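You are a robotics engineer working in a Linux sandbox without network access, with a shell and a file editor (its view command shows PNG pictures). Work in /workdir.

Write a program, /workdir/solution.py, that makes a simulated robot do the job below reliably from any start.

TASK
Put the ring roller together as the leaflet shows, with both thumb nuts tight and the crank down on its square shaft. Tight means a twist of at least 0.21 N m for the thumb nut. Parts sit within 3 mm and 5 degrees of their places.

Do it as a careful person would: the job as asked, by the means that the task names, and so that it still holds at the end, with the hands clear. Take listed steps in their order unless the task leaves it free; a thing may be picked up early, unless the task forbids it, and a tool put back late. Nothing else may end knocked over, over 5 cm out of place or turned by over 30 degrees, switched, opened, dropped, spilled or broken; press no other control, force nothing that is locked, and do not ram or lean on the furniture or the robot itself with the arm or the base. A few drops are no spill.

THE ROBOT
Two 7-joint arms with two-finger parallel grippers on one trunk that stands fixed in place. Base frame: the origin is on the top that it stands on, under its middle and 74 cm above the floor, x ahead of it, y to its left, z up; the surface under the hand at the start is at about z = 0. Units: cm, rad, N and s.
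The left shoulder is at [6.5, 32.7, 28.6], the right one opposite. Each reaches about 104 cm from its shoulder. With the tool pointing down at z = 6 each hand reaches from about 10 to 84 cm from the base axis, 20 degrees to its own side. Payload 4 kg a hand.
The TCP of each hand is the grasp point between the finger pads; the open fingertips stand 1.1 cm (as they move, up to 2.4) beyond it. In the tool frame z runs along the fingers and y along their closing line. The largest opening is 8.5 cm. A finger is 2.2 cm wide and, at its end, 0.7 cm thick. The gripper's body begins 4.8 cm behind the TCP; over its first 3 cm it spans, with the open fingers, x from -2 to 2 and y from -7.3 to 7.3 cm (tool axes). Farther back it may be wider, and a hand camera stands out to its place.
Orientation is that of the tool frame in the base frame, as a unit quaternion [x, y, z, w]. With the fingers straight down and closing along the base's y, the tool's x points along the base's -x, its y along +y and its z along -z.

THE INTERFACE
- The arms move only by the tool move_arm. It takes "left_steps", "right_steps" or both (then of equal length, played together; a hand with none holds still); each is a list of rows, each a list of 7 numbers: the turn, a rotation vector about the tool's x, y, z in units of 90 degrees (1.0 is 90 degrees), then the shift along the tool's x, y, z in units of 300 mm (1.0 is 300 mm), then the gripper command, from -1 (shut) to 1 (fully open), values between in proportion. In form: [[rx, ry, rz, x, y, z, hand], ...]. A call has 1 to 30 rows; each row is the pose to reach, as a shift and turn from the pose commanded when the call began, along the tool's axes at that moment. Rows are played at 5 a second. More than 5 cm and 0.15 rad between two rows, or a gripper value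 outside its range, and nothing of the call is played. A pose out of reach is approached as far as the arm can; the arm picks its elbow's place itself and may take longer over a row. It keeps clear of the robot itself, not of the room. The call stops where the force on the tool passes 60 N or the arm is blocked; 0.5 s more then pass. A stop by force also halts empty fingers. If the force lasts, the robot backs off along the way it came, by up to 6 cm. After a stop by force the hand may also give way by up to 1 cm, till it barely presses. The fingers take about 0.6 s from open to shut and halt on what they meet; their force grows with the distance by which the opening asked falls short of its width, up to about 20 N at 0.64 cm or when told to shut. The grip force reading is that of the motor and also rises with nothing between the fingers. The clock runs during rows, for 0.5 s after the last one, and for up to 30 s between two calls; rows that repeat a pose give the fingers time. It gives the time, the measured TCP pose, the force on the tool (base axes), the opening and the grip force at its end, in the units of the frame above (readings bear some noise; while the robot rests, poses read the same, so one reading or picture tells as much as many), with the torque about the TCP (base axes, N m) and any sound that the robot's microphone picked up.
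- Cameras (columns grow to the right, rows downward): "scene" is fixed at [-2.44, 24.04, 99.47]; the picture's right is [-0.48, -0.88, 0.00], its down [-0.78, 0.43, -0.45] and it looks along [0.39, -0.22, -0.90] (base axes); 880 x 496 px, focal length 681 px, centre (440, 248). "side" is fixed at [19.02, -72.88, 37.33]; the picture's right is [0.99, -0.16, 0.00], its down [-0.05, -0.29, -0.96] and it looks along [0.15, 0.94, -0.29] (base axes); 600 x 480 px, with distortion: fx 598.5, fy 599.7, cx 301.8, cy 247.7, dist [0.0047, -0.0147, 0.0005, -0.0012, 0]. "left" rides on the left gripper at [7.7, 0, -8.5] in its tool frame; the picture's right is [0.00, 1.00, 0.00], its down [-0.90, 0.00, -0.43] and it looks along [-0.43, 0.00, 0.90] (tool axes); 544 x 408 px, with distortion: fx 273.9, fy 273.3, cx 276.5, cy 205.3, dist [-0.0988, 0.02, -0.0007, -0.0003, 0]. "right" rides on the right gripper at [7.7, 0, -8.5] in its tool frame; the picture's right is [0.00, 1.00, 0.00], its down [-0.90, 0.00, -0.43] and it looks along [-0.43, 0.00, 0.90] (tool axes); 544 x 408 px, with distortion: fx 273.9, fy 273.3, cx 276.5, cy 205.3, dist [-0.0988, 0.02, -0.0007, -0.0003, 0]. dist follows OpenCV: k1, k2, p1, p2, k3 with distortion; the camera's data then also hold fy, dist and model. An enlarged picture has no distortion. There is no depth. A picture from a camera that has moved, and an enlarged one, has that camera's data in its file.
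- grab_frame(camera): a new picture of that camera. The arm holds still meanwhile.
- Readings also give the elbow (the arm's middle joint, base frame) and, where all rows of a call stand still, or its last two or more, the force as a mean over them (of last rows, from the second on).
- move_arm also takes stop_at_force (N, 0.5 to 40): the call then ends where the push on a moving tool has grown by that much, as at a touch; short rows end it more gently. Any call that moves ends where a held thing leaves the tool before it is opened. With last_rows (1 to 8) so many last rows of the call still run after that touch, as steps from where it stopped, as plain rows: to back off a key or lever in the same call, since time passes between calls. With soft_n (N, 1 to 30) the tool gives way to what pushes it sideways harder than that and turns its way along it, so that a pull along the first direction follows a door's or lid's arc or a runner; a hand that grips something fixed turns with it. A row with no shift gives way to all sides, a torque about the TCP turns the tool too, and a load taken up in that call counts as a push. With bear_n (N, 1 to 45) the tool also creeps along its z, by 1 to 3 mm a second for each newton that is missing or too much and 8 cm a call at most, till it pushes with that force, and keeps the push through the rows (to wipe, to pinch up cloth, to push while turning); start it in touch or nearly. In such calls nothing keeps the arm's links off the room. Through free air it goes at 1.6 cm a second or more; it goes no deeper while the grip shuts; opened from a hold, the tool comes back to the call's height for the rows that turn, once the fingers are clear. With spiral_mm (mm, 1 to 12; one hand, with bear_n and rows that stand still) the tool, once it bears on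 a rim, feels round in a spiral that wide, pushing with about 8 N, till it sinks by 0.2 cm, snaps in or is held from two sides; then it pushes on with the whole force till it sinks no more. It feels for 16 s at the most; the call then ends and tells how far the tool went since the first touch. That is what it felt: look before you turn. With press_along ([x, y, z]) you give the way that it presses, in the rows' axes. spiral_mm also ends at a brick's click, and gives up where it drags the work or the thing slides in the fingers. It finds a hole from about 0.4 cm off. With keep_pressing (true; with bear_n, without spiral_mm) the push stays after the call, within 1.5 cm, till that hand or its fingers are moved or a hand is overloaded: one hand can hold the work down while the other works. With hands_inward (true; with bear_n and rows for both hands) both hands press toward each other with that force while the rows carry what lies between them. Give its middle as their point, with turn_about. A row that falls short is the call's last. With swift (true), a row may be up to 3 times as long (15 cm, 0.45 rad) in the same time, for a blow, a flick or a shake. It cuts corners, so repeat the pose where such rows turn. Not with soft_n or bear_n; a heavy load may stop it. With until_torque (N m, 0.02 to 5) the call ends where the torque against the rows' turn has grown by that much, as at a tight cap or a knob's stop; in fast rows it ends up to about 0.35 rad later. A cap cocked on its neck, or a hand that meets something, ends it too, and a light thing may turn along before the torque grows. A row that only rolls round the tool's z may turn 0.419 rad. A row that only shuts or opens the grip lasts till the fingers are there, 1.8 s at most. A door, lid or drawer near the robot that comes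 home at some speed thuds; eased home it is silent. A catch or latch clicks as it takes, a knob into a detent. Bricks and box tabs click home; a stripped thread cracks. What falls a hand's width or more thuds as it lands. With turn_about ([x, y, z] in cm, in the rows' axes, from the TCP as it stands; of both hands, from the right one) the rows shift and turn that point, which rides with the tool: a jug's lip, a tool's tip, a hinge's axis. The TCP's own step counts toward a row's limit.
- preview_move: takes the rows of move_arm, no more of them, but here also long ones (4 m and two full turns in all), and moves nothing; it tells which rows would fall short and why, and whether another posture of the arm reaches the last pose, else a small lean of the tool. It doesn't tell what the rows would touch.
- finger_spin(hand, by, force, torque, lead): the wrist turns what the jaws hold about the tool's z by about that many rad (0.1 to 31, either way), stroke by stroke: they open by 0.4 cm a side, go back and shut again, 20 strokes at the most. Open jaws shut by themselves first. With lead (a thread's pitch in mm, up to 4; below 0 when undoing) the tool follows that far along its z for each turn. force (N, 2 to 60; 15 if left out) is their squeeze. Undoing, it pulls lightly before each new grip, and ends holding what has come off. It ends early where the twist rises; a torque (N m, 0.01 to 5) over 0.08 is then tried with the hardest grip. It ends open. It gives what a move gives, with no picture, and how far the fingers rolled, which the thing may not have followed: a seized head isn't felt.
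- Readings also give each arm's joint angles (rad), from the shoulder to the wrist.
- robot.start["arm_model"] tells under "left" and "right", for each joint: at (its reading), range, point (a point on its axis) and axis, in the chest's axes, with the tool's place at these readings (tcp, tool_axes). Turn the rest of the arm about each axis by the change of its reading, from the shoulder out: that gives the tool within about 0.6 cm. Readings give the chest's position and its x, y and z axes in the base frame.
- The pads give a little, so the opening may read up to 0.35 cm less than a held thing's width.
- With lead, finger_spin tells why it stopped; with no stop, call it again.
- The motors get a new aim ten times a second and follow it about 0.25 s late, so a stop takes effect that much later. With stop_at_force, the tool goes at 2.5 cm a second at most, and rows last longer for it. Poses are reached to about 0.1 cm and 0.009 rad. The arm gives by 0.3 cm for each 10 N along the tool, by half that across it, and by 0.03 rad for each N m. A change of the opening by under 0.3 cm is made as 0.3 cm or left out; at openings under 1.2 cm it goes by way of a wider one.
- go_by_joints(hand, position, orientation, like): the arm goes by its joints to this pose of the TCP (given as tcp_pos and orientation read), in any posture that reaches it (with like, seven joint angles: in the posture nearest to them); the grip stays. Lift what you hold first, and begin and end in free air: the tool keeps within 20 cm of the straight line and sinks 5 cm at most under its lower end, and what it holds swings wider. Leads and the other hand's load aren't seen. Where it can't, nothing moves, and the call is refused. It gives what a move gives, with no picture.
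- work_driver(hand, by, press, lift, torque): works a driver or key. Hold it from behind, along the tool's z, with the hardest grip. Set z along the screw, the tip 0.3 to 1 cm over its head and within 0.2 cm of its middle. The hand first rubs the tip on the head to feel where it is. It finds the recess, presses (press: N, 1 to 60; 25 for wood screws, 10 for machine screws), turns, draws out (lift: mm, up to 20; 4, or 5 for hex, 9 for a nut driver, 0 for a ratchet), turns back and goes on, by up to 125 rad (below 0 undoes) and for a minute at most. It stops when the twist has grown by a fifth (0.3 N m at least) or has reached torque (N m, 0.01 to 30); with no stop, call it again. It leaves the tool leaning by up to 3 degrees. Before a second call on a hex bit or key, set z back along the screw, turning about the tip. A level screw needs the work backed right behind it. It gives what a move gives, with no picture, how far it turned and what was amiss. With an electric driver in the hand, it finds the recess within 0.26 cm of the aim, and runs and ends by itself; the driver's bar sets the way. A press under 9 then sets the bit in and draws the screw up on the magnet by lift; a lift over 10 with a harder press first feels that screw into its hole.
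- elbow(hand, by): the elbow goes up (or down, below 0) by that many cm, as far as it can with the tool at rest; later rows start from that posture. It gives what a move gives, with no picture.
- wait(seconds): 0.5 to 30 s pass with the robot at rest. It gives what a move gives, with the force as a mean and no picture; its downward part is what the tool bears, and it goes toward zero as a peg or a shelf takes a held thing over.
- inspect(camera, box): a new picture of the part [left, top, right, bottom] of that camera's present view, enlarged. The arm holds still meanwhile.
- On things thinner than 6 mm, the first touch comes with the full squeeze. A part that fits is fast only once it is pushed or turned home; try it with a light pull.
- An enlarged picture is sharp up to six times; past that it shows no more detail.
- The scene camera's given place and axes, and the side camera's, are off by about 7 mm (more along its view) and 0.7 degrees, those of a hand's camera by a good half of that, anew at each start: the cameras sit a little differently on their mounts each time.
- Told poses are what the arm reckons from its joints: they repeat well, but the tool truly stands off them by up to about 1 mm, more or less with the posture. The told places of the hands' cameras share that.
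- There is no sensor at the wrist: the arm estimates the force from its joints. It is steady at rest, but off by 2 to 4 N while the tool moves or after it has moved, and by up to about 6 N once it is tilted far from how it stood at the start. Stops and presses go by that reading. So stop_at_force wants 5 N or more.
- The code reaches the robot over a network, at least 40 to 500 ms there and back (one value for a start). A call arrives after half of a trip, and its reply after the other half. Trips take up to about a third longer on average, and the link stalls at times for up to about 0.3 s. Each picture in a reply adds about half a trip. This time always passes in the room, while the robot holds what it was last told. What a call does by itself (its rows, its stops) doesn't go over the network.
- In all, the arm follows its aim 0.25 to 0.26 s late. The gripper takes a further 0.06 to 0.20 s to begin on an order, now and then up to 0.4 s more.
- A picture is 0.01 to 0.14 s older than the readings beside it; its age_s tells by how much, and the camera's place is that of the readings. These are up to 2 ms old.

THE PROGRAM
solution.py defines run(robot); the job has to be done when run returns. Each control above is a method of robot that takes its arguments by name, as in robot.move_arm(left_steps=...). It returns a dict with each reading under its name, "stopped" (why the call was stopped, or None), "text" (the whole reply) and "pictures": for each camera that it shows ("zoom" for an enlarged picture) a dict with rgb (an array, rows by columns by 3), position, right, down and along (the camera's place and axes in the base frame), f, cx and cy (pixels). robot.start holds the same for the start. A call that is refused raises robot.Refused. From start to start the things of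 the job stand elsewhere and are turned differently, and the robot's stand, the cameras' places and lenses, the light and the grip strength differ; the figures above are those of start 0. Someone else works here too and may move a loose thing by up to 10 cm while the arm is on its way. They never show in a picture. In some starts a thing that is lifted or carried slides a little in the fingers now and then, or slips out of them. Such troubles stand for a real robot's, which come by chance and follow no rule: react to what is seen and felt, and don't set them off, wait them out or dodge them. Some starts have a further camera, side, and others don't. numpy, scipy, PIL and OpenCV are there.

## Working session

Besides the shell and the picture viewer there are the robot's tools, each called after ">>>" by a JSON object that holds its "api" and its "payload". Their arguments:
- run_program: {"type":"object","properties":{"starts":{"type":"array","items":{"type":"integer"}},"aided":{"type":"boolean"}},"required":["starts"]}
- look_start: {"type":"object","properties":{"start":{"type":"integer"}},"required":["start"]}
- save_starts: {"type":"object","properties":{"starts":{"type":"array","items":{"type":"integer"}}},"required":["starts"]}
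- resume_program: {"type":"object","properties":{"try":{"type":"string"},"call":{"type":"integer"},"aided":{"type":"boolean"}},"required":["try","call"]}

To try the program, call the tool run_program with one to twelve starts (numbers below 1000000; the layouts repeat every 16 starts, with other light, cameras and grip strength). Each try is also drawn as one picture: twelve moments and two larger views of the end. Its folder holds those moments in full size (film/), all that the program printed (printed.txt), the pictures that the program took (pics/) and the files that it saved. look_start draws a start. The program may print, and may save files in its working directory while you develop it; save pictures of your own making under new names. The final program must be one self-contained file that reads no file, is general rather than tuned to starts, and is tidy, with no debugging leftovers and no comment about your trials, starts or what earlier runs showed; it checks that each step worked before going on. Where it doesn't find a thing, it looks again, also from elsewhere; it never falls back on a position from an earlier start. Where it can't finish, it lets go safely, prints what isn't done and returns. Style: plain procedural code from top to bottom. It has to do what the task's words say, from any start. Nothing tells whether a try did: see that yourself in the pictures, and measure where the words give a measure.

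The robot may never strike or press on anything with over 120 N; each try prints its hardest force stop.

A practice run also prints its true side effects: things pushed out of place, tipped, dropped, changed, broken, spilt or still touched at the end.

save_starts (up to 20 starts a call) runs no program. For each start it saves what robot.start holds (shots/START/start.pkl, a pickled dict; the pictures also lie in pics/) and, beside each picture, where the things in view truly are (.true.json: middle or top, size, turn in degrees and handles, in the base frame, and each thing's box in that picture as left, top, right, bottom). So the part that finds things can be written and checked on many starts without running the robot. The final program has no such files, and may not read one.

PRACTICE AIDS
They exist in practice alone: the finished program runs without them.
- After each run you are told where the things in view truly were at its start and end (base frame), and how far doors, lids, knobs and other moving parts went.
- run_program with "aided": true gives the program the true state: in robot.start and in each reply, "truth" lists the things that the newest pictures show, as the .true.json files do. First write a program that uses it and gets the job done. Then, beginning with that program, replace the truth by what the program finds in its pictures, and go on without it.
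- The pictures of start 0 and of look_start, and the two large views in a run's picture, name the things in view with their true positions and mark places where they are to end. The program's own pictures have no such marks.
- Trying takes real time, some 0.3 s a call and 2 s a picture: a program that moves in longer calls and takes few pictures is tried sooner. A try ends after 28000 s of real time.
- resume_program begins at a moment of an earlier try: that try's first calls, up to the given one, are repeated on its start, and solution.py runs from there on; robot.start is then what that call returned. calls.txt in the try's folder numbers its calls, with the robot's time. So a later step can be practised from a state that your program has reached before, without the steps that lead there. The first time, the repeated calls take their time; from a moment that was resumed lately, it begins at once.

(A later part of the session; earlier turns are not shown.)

```bash
cd /workdir && cat src/90_steps.py
```

```text
# ---------------------------------------------------------------- handling parts

AS_TAKEN = (0.01, 0.015, 0.015, 0.15, 0.08, 0.12)
PIVOTED = (0.02, 0.2, 0.04, 0.8, 0.1, 0.8)
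WRENCHED = (0.15, 0.2, 0.15, 1.0, 0.15, 1.0)
OUT_OF_REACH, NO_LUCK = 15, 2.5


def known(world, thing):
    return any(thing is other for other in world["things"])


def reach_for(world, thing, plan):
    """Takes the open hand to where it hovers over its grasp on a part; False if it doesn't get there."""
    hand, tool = plan["hand"], thing["place"] @ plan["grasp"]
    set_grip(world, hand, plan["opening"])
    if travel(world, hand, tool @ HOVER):
        return True
    shun(world, hand, tool, OUT_OF_REACH)
    return False


def close_on(world, thing, plan):
    """Goes in on a part from where the hand hovers and grips it; False, with the hand drawn back, if it isn't there."""
    hand, tool = plan["hand"], thing["place"] @ plan["grasp"]
    set_grip(world, hand, plan["opening"])
    reached = move(world, hand, [tool @ HOVER, tool], stop_at_force=12)
    if reached:
        grip(world, hand, 0)
        if abs(opening(world, hand) - plan["width"] + 0.1) < 0.4:
            world["things"], world["held"] = without(world["things"], thing), dict(thing, **plan)
            return True
        grip(world, hand, plan["opening"])
    shun(world, hand, tool, NO_LUCK if reached else OUT_OF_REACH)
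    move(world, hand, [tool_place(world, hand) @ HOVER], 3)
    return False


def pick(world, thing, planner):
    """Takes hold of a part as the planner says, after a close look at it; one that isn't there is forgotten."""
    plan = planner(thing)
    for _ in range(4):
        if not plan:
            return False
        hand, tool = plan["hand"], thing["place"] @ plan["grasp"]
        if not reach_for(world, thing, plan):
            plan = planner(thing)
            continue
        notice(world, look(world, hand, middle_of(thing), thing["shape"]["radius"] + 3), thing)
        if not known(world, thing):
            notice(world, look(world, hand))
            break
        plan = planner(thing)
        if plan and plan["hand"] == hand:
            change = untwist(inv(tool @ HOVER) @ thing["place"] @ plan["grasp"] @ HOVER)
            if norm(change[:3]) < 0.3 and norm(change[3:]) < 2.5:
                taken = close_on(world, thing, plan)
                world["things"] = without(world["things"], thing)
                return taken
    shun(world, hand, tool, NO_LUCK)
    return False


def still_held(world):
    """Whether the fingers, given time to shut, still have the part between them."""
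    held = world["held"]
    grip(world, held["hand"], 0)
    if opening(world, held["hand"]) < 0.5 * held["width"]:
        let_go(world)
    return world["held"] is not None


def held_place(world):
    return tool_place(world, world["held"]["hand"]) @ inv(world["held"]["grasp"])


def measure_held(world):
    """Measures anew how the part sits in the fingers; False if it can't be made out."""
    held = world["held"]
    hand, name, shape = held["hand"], held["kind"], held["shape"]
    tool = tool_place(world, hand)
    view = look(world, hand, carried(held_place(world), shape["middle"]), shape["radius"] + 0.8)

    def tried(degrees, spread, stages):
        place = tool @ about((0, 0, 1.5), turn("y", degrees)) @ inv(held["grasp"])
        place = fit(view, shape, place, spread, stages, world["things"], tool[:3, :3])
        return sighting(view, name, place, world["things"])

    seen = tried(0, AS_TAKEN, FINE)
    for spread, degrees in product((PIVOTED, WRENCHED), (0, -20, 20, -45, 45)):
        slid = best_of([tried(degrees, spread, way + FINE[1:]) for way in (BY_PAINT, BY_EDGES)])
        seen = slid if slid["quality"] > seen["quality"] + 0.04 else seen
        if seen["quality"] > 0.68:
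            break
    if seen["quality"] > FOUND:
        held["grasp"] = inv(seen["place"]) @ tool
    held["place"] = held_place(world)
    return seen["quality"] > FOUND


def carry(world, place):
    """Takes the held part over the things to a place in free air; False if it doesn't get there."""
    held = world["held"]
    if travel(world, held["hand"], place @ held["grasp"]):
        return True
    if still_held(world):
        shun(world, held["hand"], place @ held["grasp"], OUT_OF_REACH)
    return False


def let_go(world):
    """Opens the fingers a little and draws the hand back from the part."""
    held, world["held"] = world["held"], None
    grip(world, held["hand"], opening(world, held["hand"]) + LETTING_GO + 0.1)
    move(world, held["hand"], [tool_place(world, held["hand"]) @ HOVER], 3)


def set_down(world):
    """Puts the held part on a free piece of the table."""
    for _ in range(3):
        held = world["held"]
        if not held:
            return
        held["place"] = held_place(world)
        grasp = dict(tool=held["grasp"], width=held["width"], cost=0)
        plan = best_plan(world, held, [grasp], free_goals(world, held), [held["hand"]])
        if plan and carry(world, raised(plan["goal"], 3)):
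            measure_held(world)
            move(world, held["hand"], [raised(plan["goal"], 2) @ held["grasp"]], stop_at_force=8)
            break
    if world["held"]:
        height = carried(held_place(world), held["shape"]["corners"])[:, 2].min()
        move(world, held["hand"], [raised(tool_place(world, held["hand"]), -height)], stop_at_force=8)
        thing = dict(held, place=held_place(world))
        let_go(world)
        world["things"].append(thing)
        notice(world, look(world, held["hand"], middle_of(thing), thing["shape"]["radius"] + 4), thing)


def set_aside(world, thing):
    """Moves a part to where it is out of the way and easy to take; False if no hand can."""
    def planner(thing):
        return best_plan(world, thing, grasps_for(thing), free_goals(world, thing))

    if not planner(thing):
        return False
    if pick(world, thing, planner):
        set_down(world)
    return True


# ---------------------------------------------------------------- putting it together

STEPS = (*(("bush", pose((*at, PLATE_TOP))) for at in POSTS),
         *(("roller", pose((*at, 2.3))) for at in POSTS),
         ("drive", pose((*SHAFT, 0.5))),
         ("bridge", pose((-3, 0, 5.5))),
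         *(("nut", pose((*at, 6.5))) for at in POSTS),
         ("crank", pose((*SHAFT, 6.55)) @ turn("z", -90)))
ENTRY = dict(bush=5.45, roller=5.15, drive=1.5, bridge=3.9, nut=0.95, crank=2.9)
CRANK_SAG = about((0, 0, 0.5), turn("y", 3.5))
THREAD_LEAD = 0.15
STROKE = 3.8
TORQUES = (0.42, 0.38, 0.34, 0.3, 0.27, 0.25)


def seat_goals(world, name, seat):
    """The places at which a part would be on its seat, with a cost for those that leave the crank to be turned."""
    place = world["plate"] @ seat
    if name == "bridge":
        return [(0, place)]
    if name == "crank":
        square = (heading(inv(place) @ seated(world, "drive")["place"]) + 45) % 90 - 45
        return [(3 * (yaw != 0), place @ turn("z", square + yaw)) for yaw in (0, 90, 180, 270)]
    return [(1.5 * (name == "drive" and yaw % 90 != 0), place @ turn("z", yaw)) for yaw in ALL_ROUND]


def read_square(world, crank):
    """Finds out how the drive roller's square stands: from the crank if that is on it, else by a look."""
    drive = seated(world, "drive")
    seen, top = crank, carried(drive["place"], (0, 0, 8))
    if offset(drive["place"], crank["place"])[0] > 1:
        hand = look_from_above(world, top, 22) or "scene"
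        seen = measure(look(world, hand, top, 3), "drive", drive["place"], (0.005, 0.005, 0.5, 0.3, 0.3, 0.1),
                       without(world["things"], drive), [FINE])
    if seen["quality"] > FOUND:
        drive["place"] = drive["place"] @ turn("z", heading(inv(drive["place"]) @ seen["place"]))


def plate_shift(world, hand, part):
    """How far the plate seems off its place to this hand's camera, which is how far the arm is off here."""
    view = look(world, hand)
    others = without(world["things"], seated(world, "plate"), part) + [part]
    place = fit(view, SHAPES["plate"], world["plate"], (0.0003, 0.0003, 0.001, 0.1, 0.1, 0.01), FINE, others)
    return place @ inv(world["plate"]) if sighting(view, "plate", place, others)["quality"] > FOUND else pose()


def offset(goal, place):
    """How far a part is beside its goal, how far above it, and by how many degrees it leans."""
    error = inv(goal) @ place
    return norm(error[:2, 3]), error[2, 3], tilt(error)


def lower_onto_seat(world):
    """Lines the held part up over its seat and lowers it till it is down, or a nut till it is on its stud."""
    held = world["held"]
    hand, name = held["hand"], held["kind"]
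    entry, rest = ENTRY[name], ENTRY[name] * (name == "nut")
    for _ in range(3):
        if not carry(world, raised(held["goal"], entry + 2)) or not measure_held(world):
            return False
        goal = held["seat"] = plate_shift(world, hand, held) @ held["goal"]
        tool = goal @ held["grasp"]
        if sunk(height_map(world["things"], [0])[0], raised(tool, rest + 0.1), hand_points(held["width"] + 0.3)) > 0:
            return False
        move(world, hand, [raised(tool, entry + 0.4)], stop_at_force=10)
        move(world, hand, [raised(tool, rest - 0.1)], stop_at_force=10)
        for feeling in (False, True):
            if feeling:
                now = tool_place(world, hand)
                move(world, hand, [now], bear_n=15, spiral_mm=3, press_along=(-now[2, :3]).tolist())
            if not still_held(world):
                return False
            measure_held(world)
            beside, above, lean = offset(goal, held["place"])
            if beside < 0.3 and above < rest + 0.22 and lean < 4:
                return True
            if beside > 0.4 or lean > 6 or name in ("nut", "crank"):
                break
        move(world, hand, [raised(tool_place(world, hand), max(entry + 1.5 - above, 1))], 2)
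    return False


def run_down(world):
    """Turns the nut that was just set on its stud most of the way down, in long strokes; False if it is gone."""
    nut = world["held"]
    hand, wide = nut["hand"], nut["width"] + LETTING_GO
    grip(world, hand, wide)
    upright = turn("z", heading(tool_place(world, hand) @ DOWN)) @ DOWN
    move(world, hand, [pose(carried(nut["seat"], (0, 0, ENTRY["nut"] + 2.45))) @ upright])
    for _ in range(9):
        wind_wrist(world, hand, -STROKE / 2)
        grip(world, hand, 0)
        if abs(opening(world, hand) - nut["width"]) > 0.4:
            return False
        stroke(world, hand, STROKE, STROKE * THREAD_LEAD / (2 * np.pi))
        grip(world, hand, wide)
    wind_wrist(world, hand, -0.5)
    return True


def tighten(world):
    """Turns the nut between the fingers till it is tight, asking for less twist each time that they only slip."""
    hand = world["held"]["hand"]
    for torque in TORQUES:
        world["reading"] = world["robot"].finger_spin(hand=hand, by=13, lead=10 * THREAD_LEAD, torque=torque)
        if "rose to the torque" in (world["reading"]["stopped"] or ""):
            return True
    return False


def confirm(world, part):
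    """Looks, if need be from two places, whether a part that was let go is at its goal; notes it as seated or loose."""
    hand, name, shape, others = part["hand"], part["kind"], part["shape"], world["things"]
    sag = CRANK_SAG if name == "crank" else pose()
    part["place"], world["things"] = part["goal"], others + [part]
    for again in (False, True):
        if again:
            hand = look_from_above(world, middle_of(part), 28) or hand
        goal = plate_shift(world, hand, part) @ part["goal"]
        view = look(world, hand, middle_of(part), shape["radius"] + 1)
        seen = measure(view, name, goal @ sag, (0.02, 0.02, 0.3, 0.1, 0.1, 0.6), others, (FINE, BY_EDGES, BY_PAINT))
        beside, above, lean = offset(goal, seen["place"] @ inv(sag))
        if seen["quality"] > FOUND and beside < 0.3 and above < 0.28 and lean < 4:
            part.update(seen, place=part["goal"] @ turn("z", heading(inv(goal) @ seen["place"])), seated=True)
            return True
    world["things"] = others + [seen] * int(seen["quality"] > 0.6)
    notice(world, view)
    return False


def fit_part(world, name, seat):
    """Finds a part of this kind, frees it, and puts it on the seat; False if that can't be done."""
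    def planner(thing):
        grasps = [grasp for grasp in grasps_for(thing) if name != "nut" or grasp["tool"][2, 2] < -0.999]
        lying_crank = name == "crank" and tilt(thing["place"]) > 45
        return None if lying_crank else best_plan(world, thing, grasps, seat_goals(world, name, seat))

    goal = world["plate"] @ seat
    for _ in range(20):
        survey(world, PARTS)
        if not loose(world, name):
            return False
        thing = max(loose(world, name), key=lambda thing: thing["quality"] + covers(thing, thing["shape"], goal))
        if name == "crank":
            read_square(world, thing)
        others = sorted((other for kind in PARTS for other in without(loose(world, kind), thing)),
                        key=lambda other: norm(middle_of(other) - middle_of(thing)))
        in_the_way = [other for other in others if covers(other, thing["shape"], goal)
                      or middle_of(other)[2] > middle_of(thing)[2] and covers(other, thing["shape"], thing["place"])]
        near = [other for other in others if norm(middle_of(other) - middle_of(thing)) < other["shape"]["radius"] + 10]
        if in_the_way or not planner(thing):
            if not any(set_aside(world, other) for other in in_the_way or [thing] + near):
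                return False
        elif pick(world, thing, planner):
            part = world["held"]
            threaded = name == "nut" and offset(goal, part["place"])[0] < 0.3
            tight = name != "nut"
            if threaded or lower_onto_seat(world):
                tight = tight or (threaded or run_down(world)) and tighten(world)
                let_go(world)
            elif world["held"]:
                shun(world, part["hand"], part["goal"] @ part["grasp"], NO_LUCK)
                set_down(world)
                continue
            if confirm(world, part):
                world["undone"] += [] if tight else ["tighten a nut"]
                return True
    return False


def turn_crank(world):
    """Swings the seated crank round to where the leaflet shows it; False if that can't be done."""
    def angle_left():
        return heading(inv(seated(world, "crank")["place"]) @ world["plate"] @ STEPS[-1][1])

    for attempt in range(6):
        crank, angle = seated(world, "crank"), np.clip(angle_left(), -90, 90)
        arc = [crank["place"] @ turn("z", degrees) for degrees in np.linspace(0, angle, 13)]
        grasps = [grasp for grasp in grasps_for(crank) if grasp["tool"][2, 2] < -0.8]
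        plan = best_plan(world, crank, grasps, [(0, arc[-1])])
        if not plan or abs(angle) < 1.5 + 0.5 * attempt:
            break
        if reach_for(world, crank, plan) and close_on(world, crank, plan):
            part = world["held"]
            move(world, plan["hand"], [place @ plan["grasp"] for place in arc], stop_at_force=15)
            part["goal"] = crank["place"] @ turn("z", heading(inv(crank["place"]) @ held_place(world)))
            let_go(world)
            if not confirm(world, part) and not fit_part(world, *STEPS[-1]):
                world["undone"].insert(0, "fit a crank")
                return False
    return abs(angle_left()) < 5


def assemble(world):
    """Does the job step by step, and strikes each step off the list of what is undone."""
    clear_view(world)
    if not (find_bench(world) and calibrate(world)):
        return
    world["undone"].pop(0)
    survey(world, KINDS)
    for name, seat in STEPS:
        if not fit_part(world, name, seat):
            return
        world["undone"].pop(0)
    if turn_crank(world):
        world["undone"].pop(0)


def run(robot):
    world = wake(robot)
    world["undone"] = ["find the base plate"] + ["fit a " + name for name, _ in STEPS] + ["turn the crank as shown"]
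    for stage in (assemble, set_down, park_both):
        try:
            stage(world)
        except robot.Refused as refusal:
            print("The robot refused a call:", refusal)
    print("Not done: " + ", ".join(world["undone"]) if world["undone"] else "The ring roller is put together.")
```

```bash
cd /workdir && cat src/70_survey.py
```

```text
# ---------------------------------------------------------------- looking round

SEARCH_POINTS = [np.array([x, y, 0.0]) for x, y in ((20, -45), (18, 0), (20, 45), (42, 35), (42, -35),
                                                    (10, -16), (10, 16), (45, 0), (40, 62), (40, -62))]


def without(things, *left_out):
    return [thing for thing in things if not any(thing is other for other in left_out)]


def loose(world, name):
    return [thing for thing in world["things"] if thing["kind"] == name and not thing["seated"]]


def seated(world, name):
    return next(thing for thing in world["things"] if thing["kind"] == name and thing["seated"])


def beyond_doubt(world, target=None):
    """The things that are known too well for a new sighting to take their place."""
    return [thing for thing in world["things"] if thing["seated"] or thing["quality"] > 0.68 - 0.1 * (thing is target)]


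def notice(world, view, target=None):
    """Brings what is known up to date with a view: measures things anew, forgets those gone, adds new ones."""
    for thing in [thing for thing in world["things"] if thing["kind"] in KINDS and not thing["seated"]]:
        others = without(world["things"], thing)
        before = sighting(view, thing["kind"], thing["place"], others)
        if before["share"] < 0.5:
            continue
        near = in_line(view, thing["shape"], thing["place"], others)
        there = paint_match(view, thing["shape"], thing["place"], near) > 0.35
        sharper = before["scale"] * before["share"] > 1.2 * thing["scale"] * thing["share"]
        if thing is not target and there and not sharper:
            continue
        seen = settle(view, thing["kind"], thing["place"], others)
        if seen["quality"] > FOUND:
            thing.update(seen)
        elif before["share"] > 0.7 or thing is target:
            world["things"] = others
    for seen in search(view, SMALL_PAINTS, beyond_doubt(world, target)):
        rivals = [thing for thing in world["things"] if accounts_for(thing, seen)]
        if all(seen["quality"] > thing["quality"] + 0.04 * (thing is target) for thing in rivals):
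            world["things"] = without(world["things"], *rivals) + [seen]


def scan(world, camera, paints):
    """Looks at all this camera sees, and then closely at each patch of these paints that nothing explains."""
    whole = look(world, camera)
    world["things"] = [thing for thing in world["things"] if thing["seated"] or thing["kind"] not in PARTS
                       or sighting(whole, thing["kind"], thing["place"], without(world["things"], thing))["share"] < 0.7
                       or paint_match(whole, thing["shape"], thing["place"], without(world["things"], thing)) > 0.15]
    looked = []
    for paint in paints:
        for _ in range(7):
            if not any(missing(world, name) for name, kind in KINDS.items() if kind["paint"] == paint):
                break
            points = [on_level(whole, box[:2] + box[2:] / 2, 1.5) for box in patches(whole, paint, beyond_doubt(world))]
            points = [point for point in points if all(norm(point - earlier) > 4 for earlier in looked)]
            if not points:
                break
            looked.append(min(points, key=lambda point: norm(point - world["plate"][:3, 3])))
            notice(world, look(world, camera, looked[-1], 11))


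def missing(world, name):
    """Whether fewer things of this kind are known for sure than there should be."""
    sure = [thing["seated"] or thing["quality"] > 0.56 for thing in world["things"] if thing["kind"] == name]
    return sum(sure) < KINDS[name]["count"]


def viewpoints(world, hand, target, distance):
    """Costs and tool places, free of all things, from which the hand's camera looks down on the target."""
    places = []
    for degrees, lean in product(range(0, 360, 15), (0, 20, -20)):
        tool = turn("z", degrees) @ DOWN @ turn("y", lean)
        camera = tool @ world["mount"][hand]
        places.append(pose(target - carried(camera, (0, -0.15 * distance, distance))) @ tool)
    heights, = height_map(world["things"], [3.0], feet(world))
    costs = strain(world, hand, places) + np.array([tilt(place @ DOWN) / 15 for place in places])
    return [(cost, place) for cost, place in zip(costs, places)
            if cost < np.inf and sunk(heights, place, hand_points(OPEN)) < -3]


def effort(world, hand, places):
    """A cost for getting this hand to these places from where the arms are."""
    change = np.abs(joints(world, hand, places) - joints_now(world, hand))
    return 0.2 * change.max(1) + 0.1 * change[:, 0] + 0.5 * world["parked"][hand]


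def look_from_above(world, target, distance):
    """Takes the handier camera over the target; returns its hand, or None."""
    options = [(cost + effort(world, hand, place)[0], hand, place)
               for hand in HANDS for cost, place in viewpoints(world, hand, target, distance)]
    if not options:
        return None
    _, hand, place = min(options, key=lambda option: option[0])
    set_grip(world, hand, OPEN)
    travel(world, hand, place)
    return hand


def survey(world, names):
    """Looks for the things of these kinds, from the mast and then with the hands, until all are known."""
    for point in [None] + SEARCH_POINTS:
        wanted = {KINDS[name]["paint"] for name in names if missing(world, name)}
        if not wanted:
            return
        if point is None:
            park_both(world)
            scan(world, "scene", SMALL_PAINTS)
        else:
            hand = look_from_above(world, point, 42)
            if hand:
                scan(world, hand, [paint for paint in SMALL_PAINTS if paint in wanted])


def find_bench(world):
    """Finds the leaflet and, roughly, the base plate."""
    views, plates = [look(world, "scene")], []
    for point in SEARCH_POINTS:
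        leaflet = find_leaflet(views)
        world["things"] = [leaflet] * int(leaflet["quality"] > 6)
        plates += search(views[-1], ["green"], world["things"])
        if plates and world["things"]:
            plate = best_of(plates)
            world["things"].append(dict(plate, seated=True))
            world["plate"] = pose((*plate["place"][:2, 3], 0)) @ turn("z", heading(plate["place"]))
            return True
        hand = look_from_above(world, point, 48)
        views += [look(world, hand)] if hand else []
    return False


def plate_in(world, view, spread):
    others = without(world["things"], seated(world, "plate"))
    return measure(view, "plate", world["plate"], spread, others, (FROM_AFAR, BY_EDGES))


def calibrate(world):
    """Measures the plate from two sides with each hand, and so its place and how each camera really sits."""
    shots = []
    for hand in sorted(HANDS, key=lambda hand: -norm(world["shoulder"][hand] - world["plate"][:3, 3])):
        options = viewpoints(world, hand, world["plate"][:3, 3], 33)
        pairs = [(cost + other_cost + effort(world, hand, first)[0] + 2 * first[:3, 0] @ second[:3, 0], first, second)
                 for (cost, first), (other_cost, second) in product(options, options)]
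        for place in min(pairs, key=lambda pair: pair[0])[1:] if pairs else ():
            travel(world, hand, place)
            view = look(world, hand, world["plate"][:3, 3], 13.5)
            plate = plate_in(world, view, (0.02, 0.02, 0.1, 2, 2, 0.6))
            if plate["quality"] > FOUND:
                shots.append((hand, view["told"], inv(view["place"]) @ plate["place"]))

    def unpack(values):
        return pose((*values[:2], 0)) @ turn("z", values[2]), dict(zip(HANDS, (twist(values[3:9]), twist(values[9:]))))

    def misfit(values):
        plate, errors = unpack(values)
        gaps = [untwist(inv(plate) @ told @ errors[hand] @ seen) / np.repeat([0.002, 0.04], 3)
                for hand, told, seen in shots]
        return np.concatenate(gaps + [values[3:] / np.tile(np.repeat([0.008, 0.4], 3), 2)])

    if len(shots) < 2:
        return False
    start = np.r_[world["plate"][:2, 3], heading(world["plate"]), np.zeros(12)]
    world["plate"], errors = unpack(least_squares(misfit, start).x)
    world["mount_error"].update(errors)
    park_both(world)
    view = look(world, "scene", world["plate"][:3, 3], 15)
    plate = plate_in(world, view, (0.008, 0.008, 0.02, 2, 2, 1.5))
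    shift = world["plate"] @ inv(plate["place"]) if plate["quality"] > FOUND else pose()
    world["mount_error"]["scene"] = inv(view["told"]) @ shift @ view["told"]
    leaflet, plate = world["things"]
    leaflet["place"], plate["place"] = shift @ leaflet["place"], world["plate"]
    return True


def wake(robot):
    """What is known at the start."""
    start = robot.start
    world = dict(robot=robot, reading=start, things=[], held=None, lens={}, mount={}, mount_error={}, table_colour={},
                 parked=dict.fromkeys(HANDS, False), grip=dict.fromkeys(HANDS, 1.0), shunned=dict(left=[], right=[]))
    chest = pose(start["chest position"], np.transpose(start["chest axes"]))
    world["shoulder"] = {hand: carried(chest, (*start["arm_model"][hand]["point"][0][:2], 0)) for hand in HANDS}
    for camera, picture in start["pictures"].items():
        carrier = tool_place(world, camera) if camera in HANDS else pose()
        world["lens"][camera], world["mount_error"][camera] = lens_of(picture), pose()
        world["mount"][camera] = inv(carrier) @ camera_place(picture)
    return world


def clear_view(world):
    """Lifts both hands above all things and swings them out to the sides."""
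    for hand in HANDS:
        lift(world, hand)
        park(world, hand)
```

```bash
cd /workdir && cat src/60_motion.py && cat /tmp/ph.py; cat dev/hook.py
```

```text
# ---------------------------------------------------------------- moving the arms

DOWN = turn("y", 180)
HIGH = 32.5
MAP_CORNER, MAP_CELL, MAP_SIZE = np.array([-40.0, -110.0]), 0.2, (700, 1100)


def joints(world, hand, places):
    """The joint angles that reach these tool places with the elbow up, the third joint at zero left out."""
    places = np.reshape(places, (-1, 4, 4))
    wrist = places[:, :3, 3] - WRIST * places[:, :3, 2] - world["shoulder"][hand]
    span = norm(wrist, axis=1)
    swing = np.arctan2(wrist[:, 1], wrist[:, 0])
    elbow = np.arccos(np.clip((span ** 2 - UPPER_ARM ** 2 - FOREARM ** 2) / (2 * UPPER_ARM * FOREARM), -1, 1))
    lean = np.arccos(wrist[:, 2] / span) - np.arctan2(FOREARM * np.sin(elbow), UPPER_ARM + FOREARM * np.cos(elbow))
    rest = Rotation.from_euler("ZY", np.c_[swing, lean + elbow]).inv().as_matrix() @ places[:, :3, :3] * (-1, -1, 1)
    side = np.where(rest[:, 0, 2] >= 0, 1, -1)
    twisted = np.arctan2(side * rest[:, 1, 2], side * rest[:, 0, 2])
    bend = side * np.arccos(np.clip(rest[:, 2, 2], -1, 1))
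    roll = np.arctan2(side * rest[:, 2, 1], -side * rest[:, 2, 0])
    return np.c_[swing, lean, elbow, twisted, bend, roll]


def tool_axes(angles):
    forearm = Rotation.from_euler("ZY", np.c_[angles[:, 0], angles[:, 1] + angles[:, 2]])
    return (forearm * Rotation.from_euler("ZYZ", angles[:, 3:] + (0, 0, np.pi))).as_matrix()


def joints_now(world, hand):
    """The joint angles for where the tool is, with the wrist rolled as far as it really is, even past half a turn."""
    angles = joints(world, hand, tool_place(world, hand))[0]
    roll = world["reading"][hand + "_joint angles"][6] * np.sign(world["shoulder"][hand][1])
    angles[5] = np.unwrap([roll, angles[5]])[1]
    return angles


def as_read(world, hand, angles):
    """What the seven joints read at these angles with the elbow up; the two arms are mirror images."""
    side = np.sign(world["shoulder"][hand][1])
    return np.insert(angles, 2, 0) * (-side, 1, 0, 1, side, 1, side)


def wound_up(world, hand):
    """By how many rad the arm has strayed from its posture with the elbow up."""
    return np.abs(world["reading"][hand + "_joint angles"] - as_read(world, hand, joints_now(world, hand))).max()


def strain(world, hand, places):
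    """A cost that grows as the arm nears a straight wrist or its joints' limits, and is infinite at those."""
    angles = joints(world, hand, places)
    swing, _, elbow, twisted, bend, roll = np.abs(angles).T
    nearness = np.c_[ramp(swing, 1.6, 2.4), ramp(elbow, 2.2, 2.48), ramp(-elbow, -0.8, -0.3), ramp(bend, 1.6, 1.98),
                     ramp(roll, 1.7, 2.8)]
    costs = 2 * (nearness ** 2).sum(1) + 0.4 * twisted + 3 * ramp(-angles[:, 4], -0.5, 0)
    return np.where(nearness.max(1) < 1, costs, np.inf)


def feet(world):
    """Where the two arms and the mast stand on the table."""
    return [shoulder[:2] for shoulder in world["shoulder"].values()] + [np.zeros(2)]


def height_map(things, margins, columns=()):
    """Maps of how high the things, the wall and the robot's columns stand, each widened by one of the margins."""
    pieces = [carried(thing["place"], piece["corners"]) for thing in things for piece in thing["shape"]["solids"]]
    pieces += [ring(COLUMN, 45, *at) for at in columns]
    for thing in things:
        if thing["kind"] == "leaflet":
            square = pose(carried(thing["place"], (25, 0, 0))) @ turn("z", 90 * round(heading(thing["place"]) / 90))
            pieces.append(carried(square, list(product((0, 40), (-150, 150), [50]))))
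    heights = np.zeros(MAP_SIZE[::-1], np.float32)
    for corners in sorted(pieces, key=lambda corners: corners[:, 2].max()):
        fill_hull(heights, (corners[:, :2] - MAP_CORNER) / MAP_CELL, corners[:, 2].max())
    return [grown(heights, margin / MAP_CELL) for margin in margins]


def sunk(heights, place, points):
    """How far the deepest of these points lies under the height map when carried to this place."""
    points = carried(place, points)
    return (pick_pixels(heights, (points[:, :2] - MAP_CORNER) / MAP_CELL) - points[:, 2]).max()


def rows_between(start, path, step):
    """The path as evenly spaced places that are near enough together to be rows."""
    places = [start] + list(path)
    legs = [untwist(inv(a) @ b) for a, b in zip(places, places[1:])]
    times = np.cumsum([0] + [max(norm(leg[:3]) / 0.135, norm(leg[3:]) / step, 1e-6) for leg in legs])
    rows = []
    for time in np.linspace(0, times[-1], int(np.ceil(times[-1])) + 1)[1:]:
        k = min(np.searchsorted(times, time, "right"), len(legs)) - 1
        rows.append(places[k] @ twist(legs[k] * (time - times[k]) / (times[k + 1] - times[k])))
    return rows


def steps(world, hand, places):
    """These tool places as rows for move_arm."""
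    back, units = inv(tool_place(world, hand)), np.repeat([np.pi / 2, 30], 3)
    return [[*(untwist(back @ place) / units).tolist(), world["grip"][hand]] for place in places]


def set_grip(world, hand, width):
    world["grip"][hand] = float(np.clip(2 * width / OPEN - 1, -1, 1))


def move(world, hand, path, step=4.5, **options):
    """Takes the tool along the path; False if it was stopped, fell short or lost what it held."""
    rows = rows_between(tool_place(world, hand), path, step)
    while rows:
        now, rows = rows[:22], rows[22:]
        world["reading"] = world["robot"].move_arm(**{hand + "_steps": steps(world, hand, now)}, **options)
        error = untwist(inv(now[-1]) @ tool_place(world, hand))
        if world["reading"]["stopped"] or norm(error[:3]) > 0.06 or norm(error[3:]) > 0.8:
            return False
    return True


def grip(world, hand, width):
    set_grip(world, hand, width)
    move(world, hand, [tool_place(world, hand)])


def stroke(world, hand, angle, advance=0.0):
    """Rolls the tool about its own axis by this many rad while it advances that far along it."""
    shares = np.linspace(0, 1, int(abs(angle) / 0.41) + 2)[1:]
    rows = [[0, 0, share * angle / (np.pi / 2), 0, 0, share * advance / 30, world["grip"][hand]] for share in shares]
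    world["reading"] = world["robot"].move_arm(**{hand + "_steps": rows})


def wind_wrist(world, hand, roll):
    stroke(world, hand, roll - joints_now(world, hand)[5])


def eased(needs, slope):
    """The least values along a path that meet the needs and change no faster than the slope."""
    apart = np.abs(np.subtract.outer(np.arange(len(needs)), np.arange(len(needs))))
    return np.maximum((needs - slope * np.maximum(apart - 2, 0)).max(1), 0)


def route(world, hand, goal, points):
    """A path of tool places that never overwinds the wrist and takes these tool points clear of everything."""
    start, angles = tool_place(world, hand), np.vstack([joints_now(world, hand), joints(world, hand, goal)])
    wrists = np.array([carried(place, (0, 0, -WRIST)) for place in (start, goal)]) - world["shoulder"][hand]
    length = max(norm(wrists[1] - wrists[0]), norm((goal - start)[:3, 3]), 12 * np.abs(angles[1] - angles[0]).max())
    count = int(length / 1.5) + 2
    line = np.linspace(*wrists, count)
    line[:, :2] *= np.maximum(min(32, *norm(wrists[:, :2], axis=1)) / norm(line[:, :2], axis=1, keepdims=True), 1)
    path = [pose(wrist + world["shoulder"][hand], axes) @ pose((0, 0, WRIST))
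            for wrist, axes in zip(line, tool_axes(np.linspace(*angles, count)))]
    for foot in feet(world):
        away = unit(np.array([carried(place, (0, 0, -8))[:2] for place in path]) - foot)
        gaps = [(carried(place, points)[:, :2] - foot) @ np.c_[way, way[::-1] * (1, -1)]
                for place, way in zip(path, away)]
        needs = np.array([(COLUMN + 3 - gap[np.abs(gap[:, 1]) < COLUMN + 1, 0]).max(initial=0) for gap in gaps])
        needs = np.minimum(needs, 1.5 * np.minimum(np.arange(count), np.arange(count)[::-1]))
        path = [pose((*(way * push), 0)) @ place for place, way, push in zip(path, away, eased(needs, 1))]
    path = [start] + path + [goal]
    heights, = height_map(world["things"], [1.0])
    heights = np.maximum(heights, 1.5 if world["held"] else 7.5)
    needs = np.array([min(sunk(heights, place, points) + 2.5, 35) for place in path])
    return [raised(place, lift) for place, lift in zip(path, eased(needs, 1.5))] + [goal]


def tool_points(world, hand):
    """Points on the hand and on what it holds, in the tool frame."""
    held = world["held"]
    if held and held["hand"] == hand:
        return np.vstack([hand_points(held["width"]), carried(inv(held["grasp"]), held["shape"]["marks"][:, :3])])
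    return np.vstack([hand_points(OPEN), box_points(finger_boxes(3.0), 1.0) + (0, 0, 1)])


def fly(world, hand, goal):
    return move(world, hand, route(world, hand, goal, tool_points(world, hand)))


def lift(world, hand):
    """Takes the tool straight up till it is above all things, if need be with the wrist eased and the elbow raised."""
    for stuck in (False, True):
        if stuck:
            wind_wrist(world, hand, np.clip(joints_now(world, hand)[5], -1.5, 1.5))
            world["reading"] = world["robot"].elbow(hand=hand, by=30)
        tool = tool_place(world, hand)
        if tool[2, 3] > HIGH - 2 or move(world, hand, [raised(tool, HIGH - tool[2, 3])]):
            return True
    return False


def park(world, hand):
    """Takes the arm out to its side, by its joints if it has wound itself up; False if it doesn't get there."""
    side = np.sign(world["shoulder"][hand][1])
    place = pose((*world["shoulder"][hand][:2] + (14, 31 * side), HIGH)) @ turn("z", 180 + 65 * side) @ DOWN
    for _ in range(2):
        if world["parked"][hand]:
            break
        fly(world, hand, place)
        if lift(world, hand) and wound_up(world, hand) > 1.3:
            with suppress(world["robot"].Refused):
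                world["reading"] = world["robot"].go_by_joints(
                    hand=hand, like=as_read(world, hand, joints(world, hand, place)[0]).tolist(),
                    position=place[:3, 3].tolist(), orientation=Rotation.from_matrix(place[:3, :3]).as_quat().tolist())
        world["parked"][hand] = norm((tool_place(world, hand) - place)[:3, 3]) < 10
    return world["parked"][hand]


def park_both(world):
    for hand in HANDS:
        park(world, hand)


def travel(world, hand, goal):
    """Takes the tool over the things to a place in free air, the other arm having made way; False if it can't."""
    if not park(world, HANDS[hand == "left"]):
        return False
    if wound_up(world, hand) > 2.2 and not world["held"]:
        park(world, hand)
    world["parked"][hand] = False
    arrived = fly(world, hand, goal)
    if not arrived and wound_up(world, hand) > 1.3 and opening(world, hand) > 0.3:
        park(world, hand)
        world["parked"][hand] = False
        arrived = fly(world, hand, goal)
    return arrived


import sys; sys.path.insert(0,'dev')
from tools import *
import re
ims=[]
for f in glob.glob('runs/0[23]*/log.txt'):
    last=None
    for l in open(f):
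        m=re.search(r'#(\d+) inspect',l)
        if m: last=int(m[1])
        if re.search(r"<search>.*roller\[ *[56]\.\d* +-?[0-3]\.",l):
            d=f.split('/')[1]; recs=records(d); w=world_of(d); r=unpack(recs[last][2]); w['reading']=next(x for _,_,x in recs[last::-1] if 'left_tcp_pos' in x); w['held']=None
            v=make_view(w,recs[last][1]['camera'],r['pictures']['zoom']); F=search(v,['steel'],[t for t in w['things'] if t['kind'] in('plate','leaflet')])
            im=overlay(v,F,r['pictures']['zoom']['rgb'],1.5); c=(project(v,np.array([3.,0,2]))*1.5).astype(int); im=cv2.copyMakeBorder(im,300,300,300,300,0)[c[1]+50:c[1]+550,c[0]+20:c[0]+580]; ims.append(im); print(d,last,recs[last][1]['camera'],v['place'][:3,3]); break
mont(ims,'v/o.png',2)


# ======================= DEV HOOK =======================
import pickle as _pk, time as _tm, sys as _sys, traceback as _tb
np.set_printoptions(suppress=True, linewidth=220, precision=2)
_LOG = []
_W = {}
def dlog(*a):
    line = '[%6.1f] ' % _W.get('clock', 0) + ' '.join(str(x) for x in a)
    _LOG.append(line)
    open('log.txt', 'a').write(line + '\n')
class _Rec:
    def __init__(self, robot):
        self._r = robot; self.start = robot.start; self.Refused = robot.Refused; self.n = 0
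        self.f = open('rec.pkl', 'wb'); self._save('start', {}, robot.start)
    def _save(self, name, kw, r):
        r = dict(r)
        if 'pictures' in r:
            r['pictures'] = {c: dict(p, rgb=cv2.imencode('.png', p['rgb'])[1]) for c, p in r['pictures'].items()}
        _pk.dump((name, kw, r), self.f); self.f.flush()
    def __getattr__(self, name):
        def call(**kw):
            try:
                r = getattr(self._r, name)(**kw)
            except self.Refused as e:
                dlog('REFUSED', name, e); self._save(name, kw, dict(refused=str(e))); raise
            self.n += 1
            if r.get('stopped'): r['text'] = r['text'].replace(r['stopped'], '')
            self._save(name, kw, r)
            _W['clock'] = r.get('clock', _W.get('clock', 0)); _W['truth'] = r.get('truth') or _W.get('truth')
            extra = [l for l in r['text'].split('\n') if l.strip() and not l.startswith(('left_', 'right_', 'chest', 'clock')) and 'joints allow a turn' not in l]
            h = 'left' if 'left_steps' in kw or kw.get('hand') == 'left' else 'right'
            if name == 'inspect':
                dlog('#%d' % self.n, 'inspect', kw)
            elif h + '_tcp_pos' in r:
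                dlog('#%d' % self.n, name, h, len(kw.get(h + '_steps', [])), {k: v for k, v in kw.items() if 'steps' not in k} or '', 'p', r[h + '_tcp_pos'], 'w', r[h + '_gripper_width'],
                     'F', r[h + '_force'], 'Mz', r[h + '_moment'][2], 'q', np.round(r[h + '_joint angles'], 1), (r['stopped'] or '')[:90], ' | '.join(extra)[:500])
            else:
                dlog('#%d' % self.n, name, ' | '.join(extra)[:400])
            return r
        return call
def _brief(t):
    return '%s%s t%.0f h%.0f q%.2f s%.2f' % (t['kind'], middle_of(t), tilt(t['place']), heading(t['place']), t['quality'], t.get('share', 0))
def _state(world):
    return {k: v for k, v in world.items() if k != 'robot'}
def _slim(x):
    if isinstance(x, dict): return {k: _slim(v) for k, v in x.items() if k not in ('shape', 'robot', 'pictures')}
    if isinstance(x, list): return [_slim(v) for v in x]
    return x
def _fat(x):
    if isinstance(x, dict):
        x = {k: _fat(v) for k, v in x.items()}
        if 'kind' in x: x['shape'] = SHAPES[x['kind']]
    if isinstance(x, list): return [_fat(v) for v in x]
    return x
def _trace(name, after=None):
    f = globals()[name]
    def g(*a, **k):
        t0 = _tm.process_time(); r = f(*a, **k)
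        dlog('  <' + name + '>', 'cpu %.1f' % (_tm.process_time() - t0), after(r, *a, **k) if after else r)
        return r
    globals()[name] = g
_wake = wake
def wake(robot):
    _W['world'] = _wake(_Rec(robot)); return _W['world']
_trace('search', lambda r, *a: [_brief(t) for t in r])
_se = settle
def settle(*a):
    r = _se(*a)
    if r['quality'] > .4 and r['share'] > .3 or _sys._getframe(1).f_code.co_name == 'notice': dlog('  <settle>', _sys._getframe(1).f_code.co_name, _brief(r))
    return r
_trace('find_leaflet', lambda r, *a: _brief(r))
_trace('calibrate', lambda r, w: (r, w['plate'][:3, 3], heading(w['plate']), {c: untwist(e) * (57, 57, 57, 1, 1, 1) for c, e in w['mount_error'].items()}))
_trace('survey', lambda r, w, n: [_brief(t) for t in w['things'] if t['kind'] in n])
_trace('best_plan', lambda p, w, t, *a: p and '%s %s c%.1f open%.1f w%.1f g%s tilt %.0f/%.0f goal%s t%.0f h%.0f' % (t['kind'], p['hand'], p['cost'], p['opening'] or 0, p['width'], p['grasp'][:3, 3],
       tilt(t['place'] @ p['grasp'] @ DOWN), tilt(p['goal'] @ p['grasp'] @ DOWN), p['goal'][:3, 3], tilt(p['goal']), heading(p['goal'])))
_trace('plate_shift', lambda r, w, *a: untwist(inv(w['plate']) @ r @ w['plate']) * (57, 57, 57, 1, 1, 1))
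_trace('offset', lambda r, g, p: (np.array(r), (inv(g) @ p)[:2, 3], 'h %.1f' % heading(inv(g) @ p)))
_trace('confirm', lambda r, w, p: (r, _brief(p)))
for _n in ('pick', 'close_on', 'lower_onto_seat', 'set_aside', 'set_down', 'run_down', 'tighten', 'turn_crank'): _trace(_n)
_trace('read_square', lambda r, w, c: heading(inv(w['plate']) @ seated(w, 'drive')['place']))
_rd, _ti = run_down, tighten
def run_down(world):
    if not _W['cfg'].get('quick'): return _rd(world)
    n = world['held']; stroke(world, n['hand'], 1.2, .03); n['goal'] = raised(n['goal'], .83); return True
def tighten(world):
    return bool(_W['cfg'].get('quick')) or _ti(world)
_mh = measure_held
def measure_held(world):
    g = world['held']['grasp']; _W['sight'] = []; r = _mh(world)
    dlog('  <measure_held>', r, 'change in tool frame', untwist(inv(world['held']['grasp']) @ g) * (57, 57, 57, 1, 1, 1), np.array(_W['sight'])); return r
_si = sighting
def sighting(*a):
    r = _si(*a); _W.setdefault('sight', []).append(r['quality']); return r
_fp = fit_part
def fit_part(world, name, seat):
    k = next(i for i, (n, s) in enumerate(STEPS) if s is seat)
    if k < _W.get('skip', 0): return True
    if k >= _W.get('until', 99): return False
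    n = world['robot'].n
    _pk.dump((k, _slim(world)), open('w_%d.pkl' % n, 'wb'))
    dlog('=== STEP', k, name, 'after call', n); print('step', k, name, 'call', n, 'clock', _W.get('clock'))
    return _fp(world, name, seat)
_fly = fly
_RNG = np.random.default_rng()
def fly(world, hand, goal):
    h = world['held']; p = _W['cfg'].get('drop', 0); done = _W.setdefault('dropped', [])
    if not (h and h['hand'] == hand and p and h['kind'] not in done and h['kind'] in _W['cfg'].get('kinds', PARTS) and _RNG.random() < p): return _fly(world, hand, goal)
    done.append(h['kind']); T = tool_place(world, hand)
    rows = rows_between(T, route(world, hand, goal, tool_points(world, hand)), 4.5)[:26]
    k = int(_RNG.integers(1, len(rows) + 1)); rows = (rows + rows[-1:] * 3)[:k + 3]; st = steps(world, hand, rows)
    for r in st[k - 1:]: r[6] = min(1., 2 * (h['width'] + 2.5) / OPEN - 1)
    dlog('!!! DROP', h['kind'], 'at', rows[k][:3, 3])
    world['reading'] = world['robot'].move_arm(**{hand + '_steps': st}); grip(world, hand, 0)
    return False
_gf, _co = grasps_for, close_on
def grasps_for(thing):
    if _W['cfg'].get('slant', 0) > 0 and upper_side(thing) is not None and known(_W['world'], thing):
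        return [g for g in slanting_grasps(thing) if .45 < abs(g['tool'][2, 1]) < .89]
    return _gf(thing)
def close_on(world, thing, plan):
    if upper_side(thing) is not None and _W['cfg'].get('slant', 0) > 0: _W['cfg']['slant'] -= 1; dlog('!!! SLANT', plan['width'])
    return _co(world, thing, plan)
_run = run
def run(robot):
    import json as _js, os as _os
    cfg = _js.load(open('/workdir/dev/cfg.json')) if _os.path.exists('/workdir/dev/cfg.json') else {}
    _W['until'] = cfg.get('until', 99); _W['cfg'] = cfg; t0 = _tm.time()
    if robot.start.get('clock') != 0:
        k, w = _pk.load(open('/workdir/runs/' + cfg['resume'], 'rb')); w = _fat(w); w.setdefault('shunned', dict(left=[], right=[])); w['robot'] = _Rec(robot); _W['world'] = w; _W['skip'] = k
        if 'left_tcp_pos' in robot.start: w['reading'] = robot.start
        w['robot'].n = int(cfg['resume'].split('_')[-1][:-4])
        globals().update(wake=lambda r: w, clear_view=lambda w: 0, find_bench=lambda w: 1, calibrate=lambda w: 1)
    try:
        _run(robot)
    finally:
        _pk.dump(_slim(_W['world']), open('world.pkl', 'wb')); print('clock', _W.get('clock'), 'real %.0f' % (_tm.time() - t0))
_sh = shun
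def shun(world, hand, tool, cost):
    dlog('  <shun>', hand, tool[:3, 3], cost, _sys._getframe(1).f_code.co_name); _sh(world, hand, tool, cost)
```

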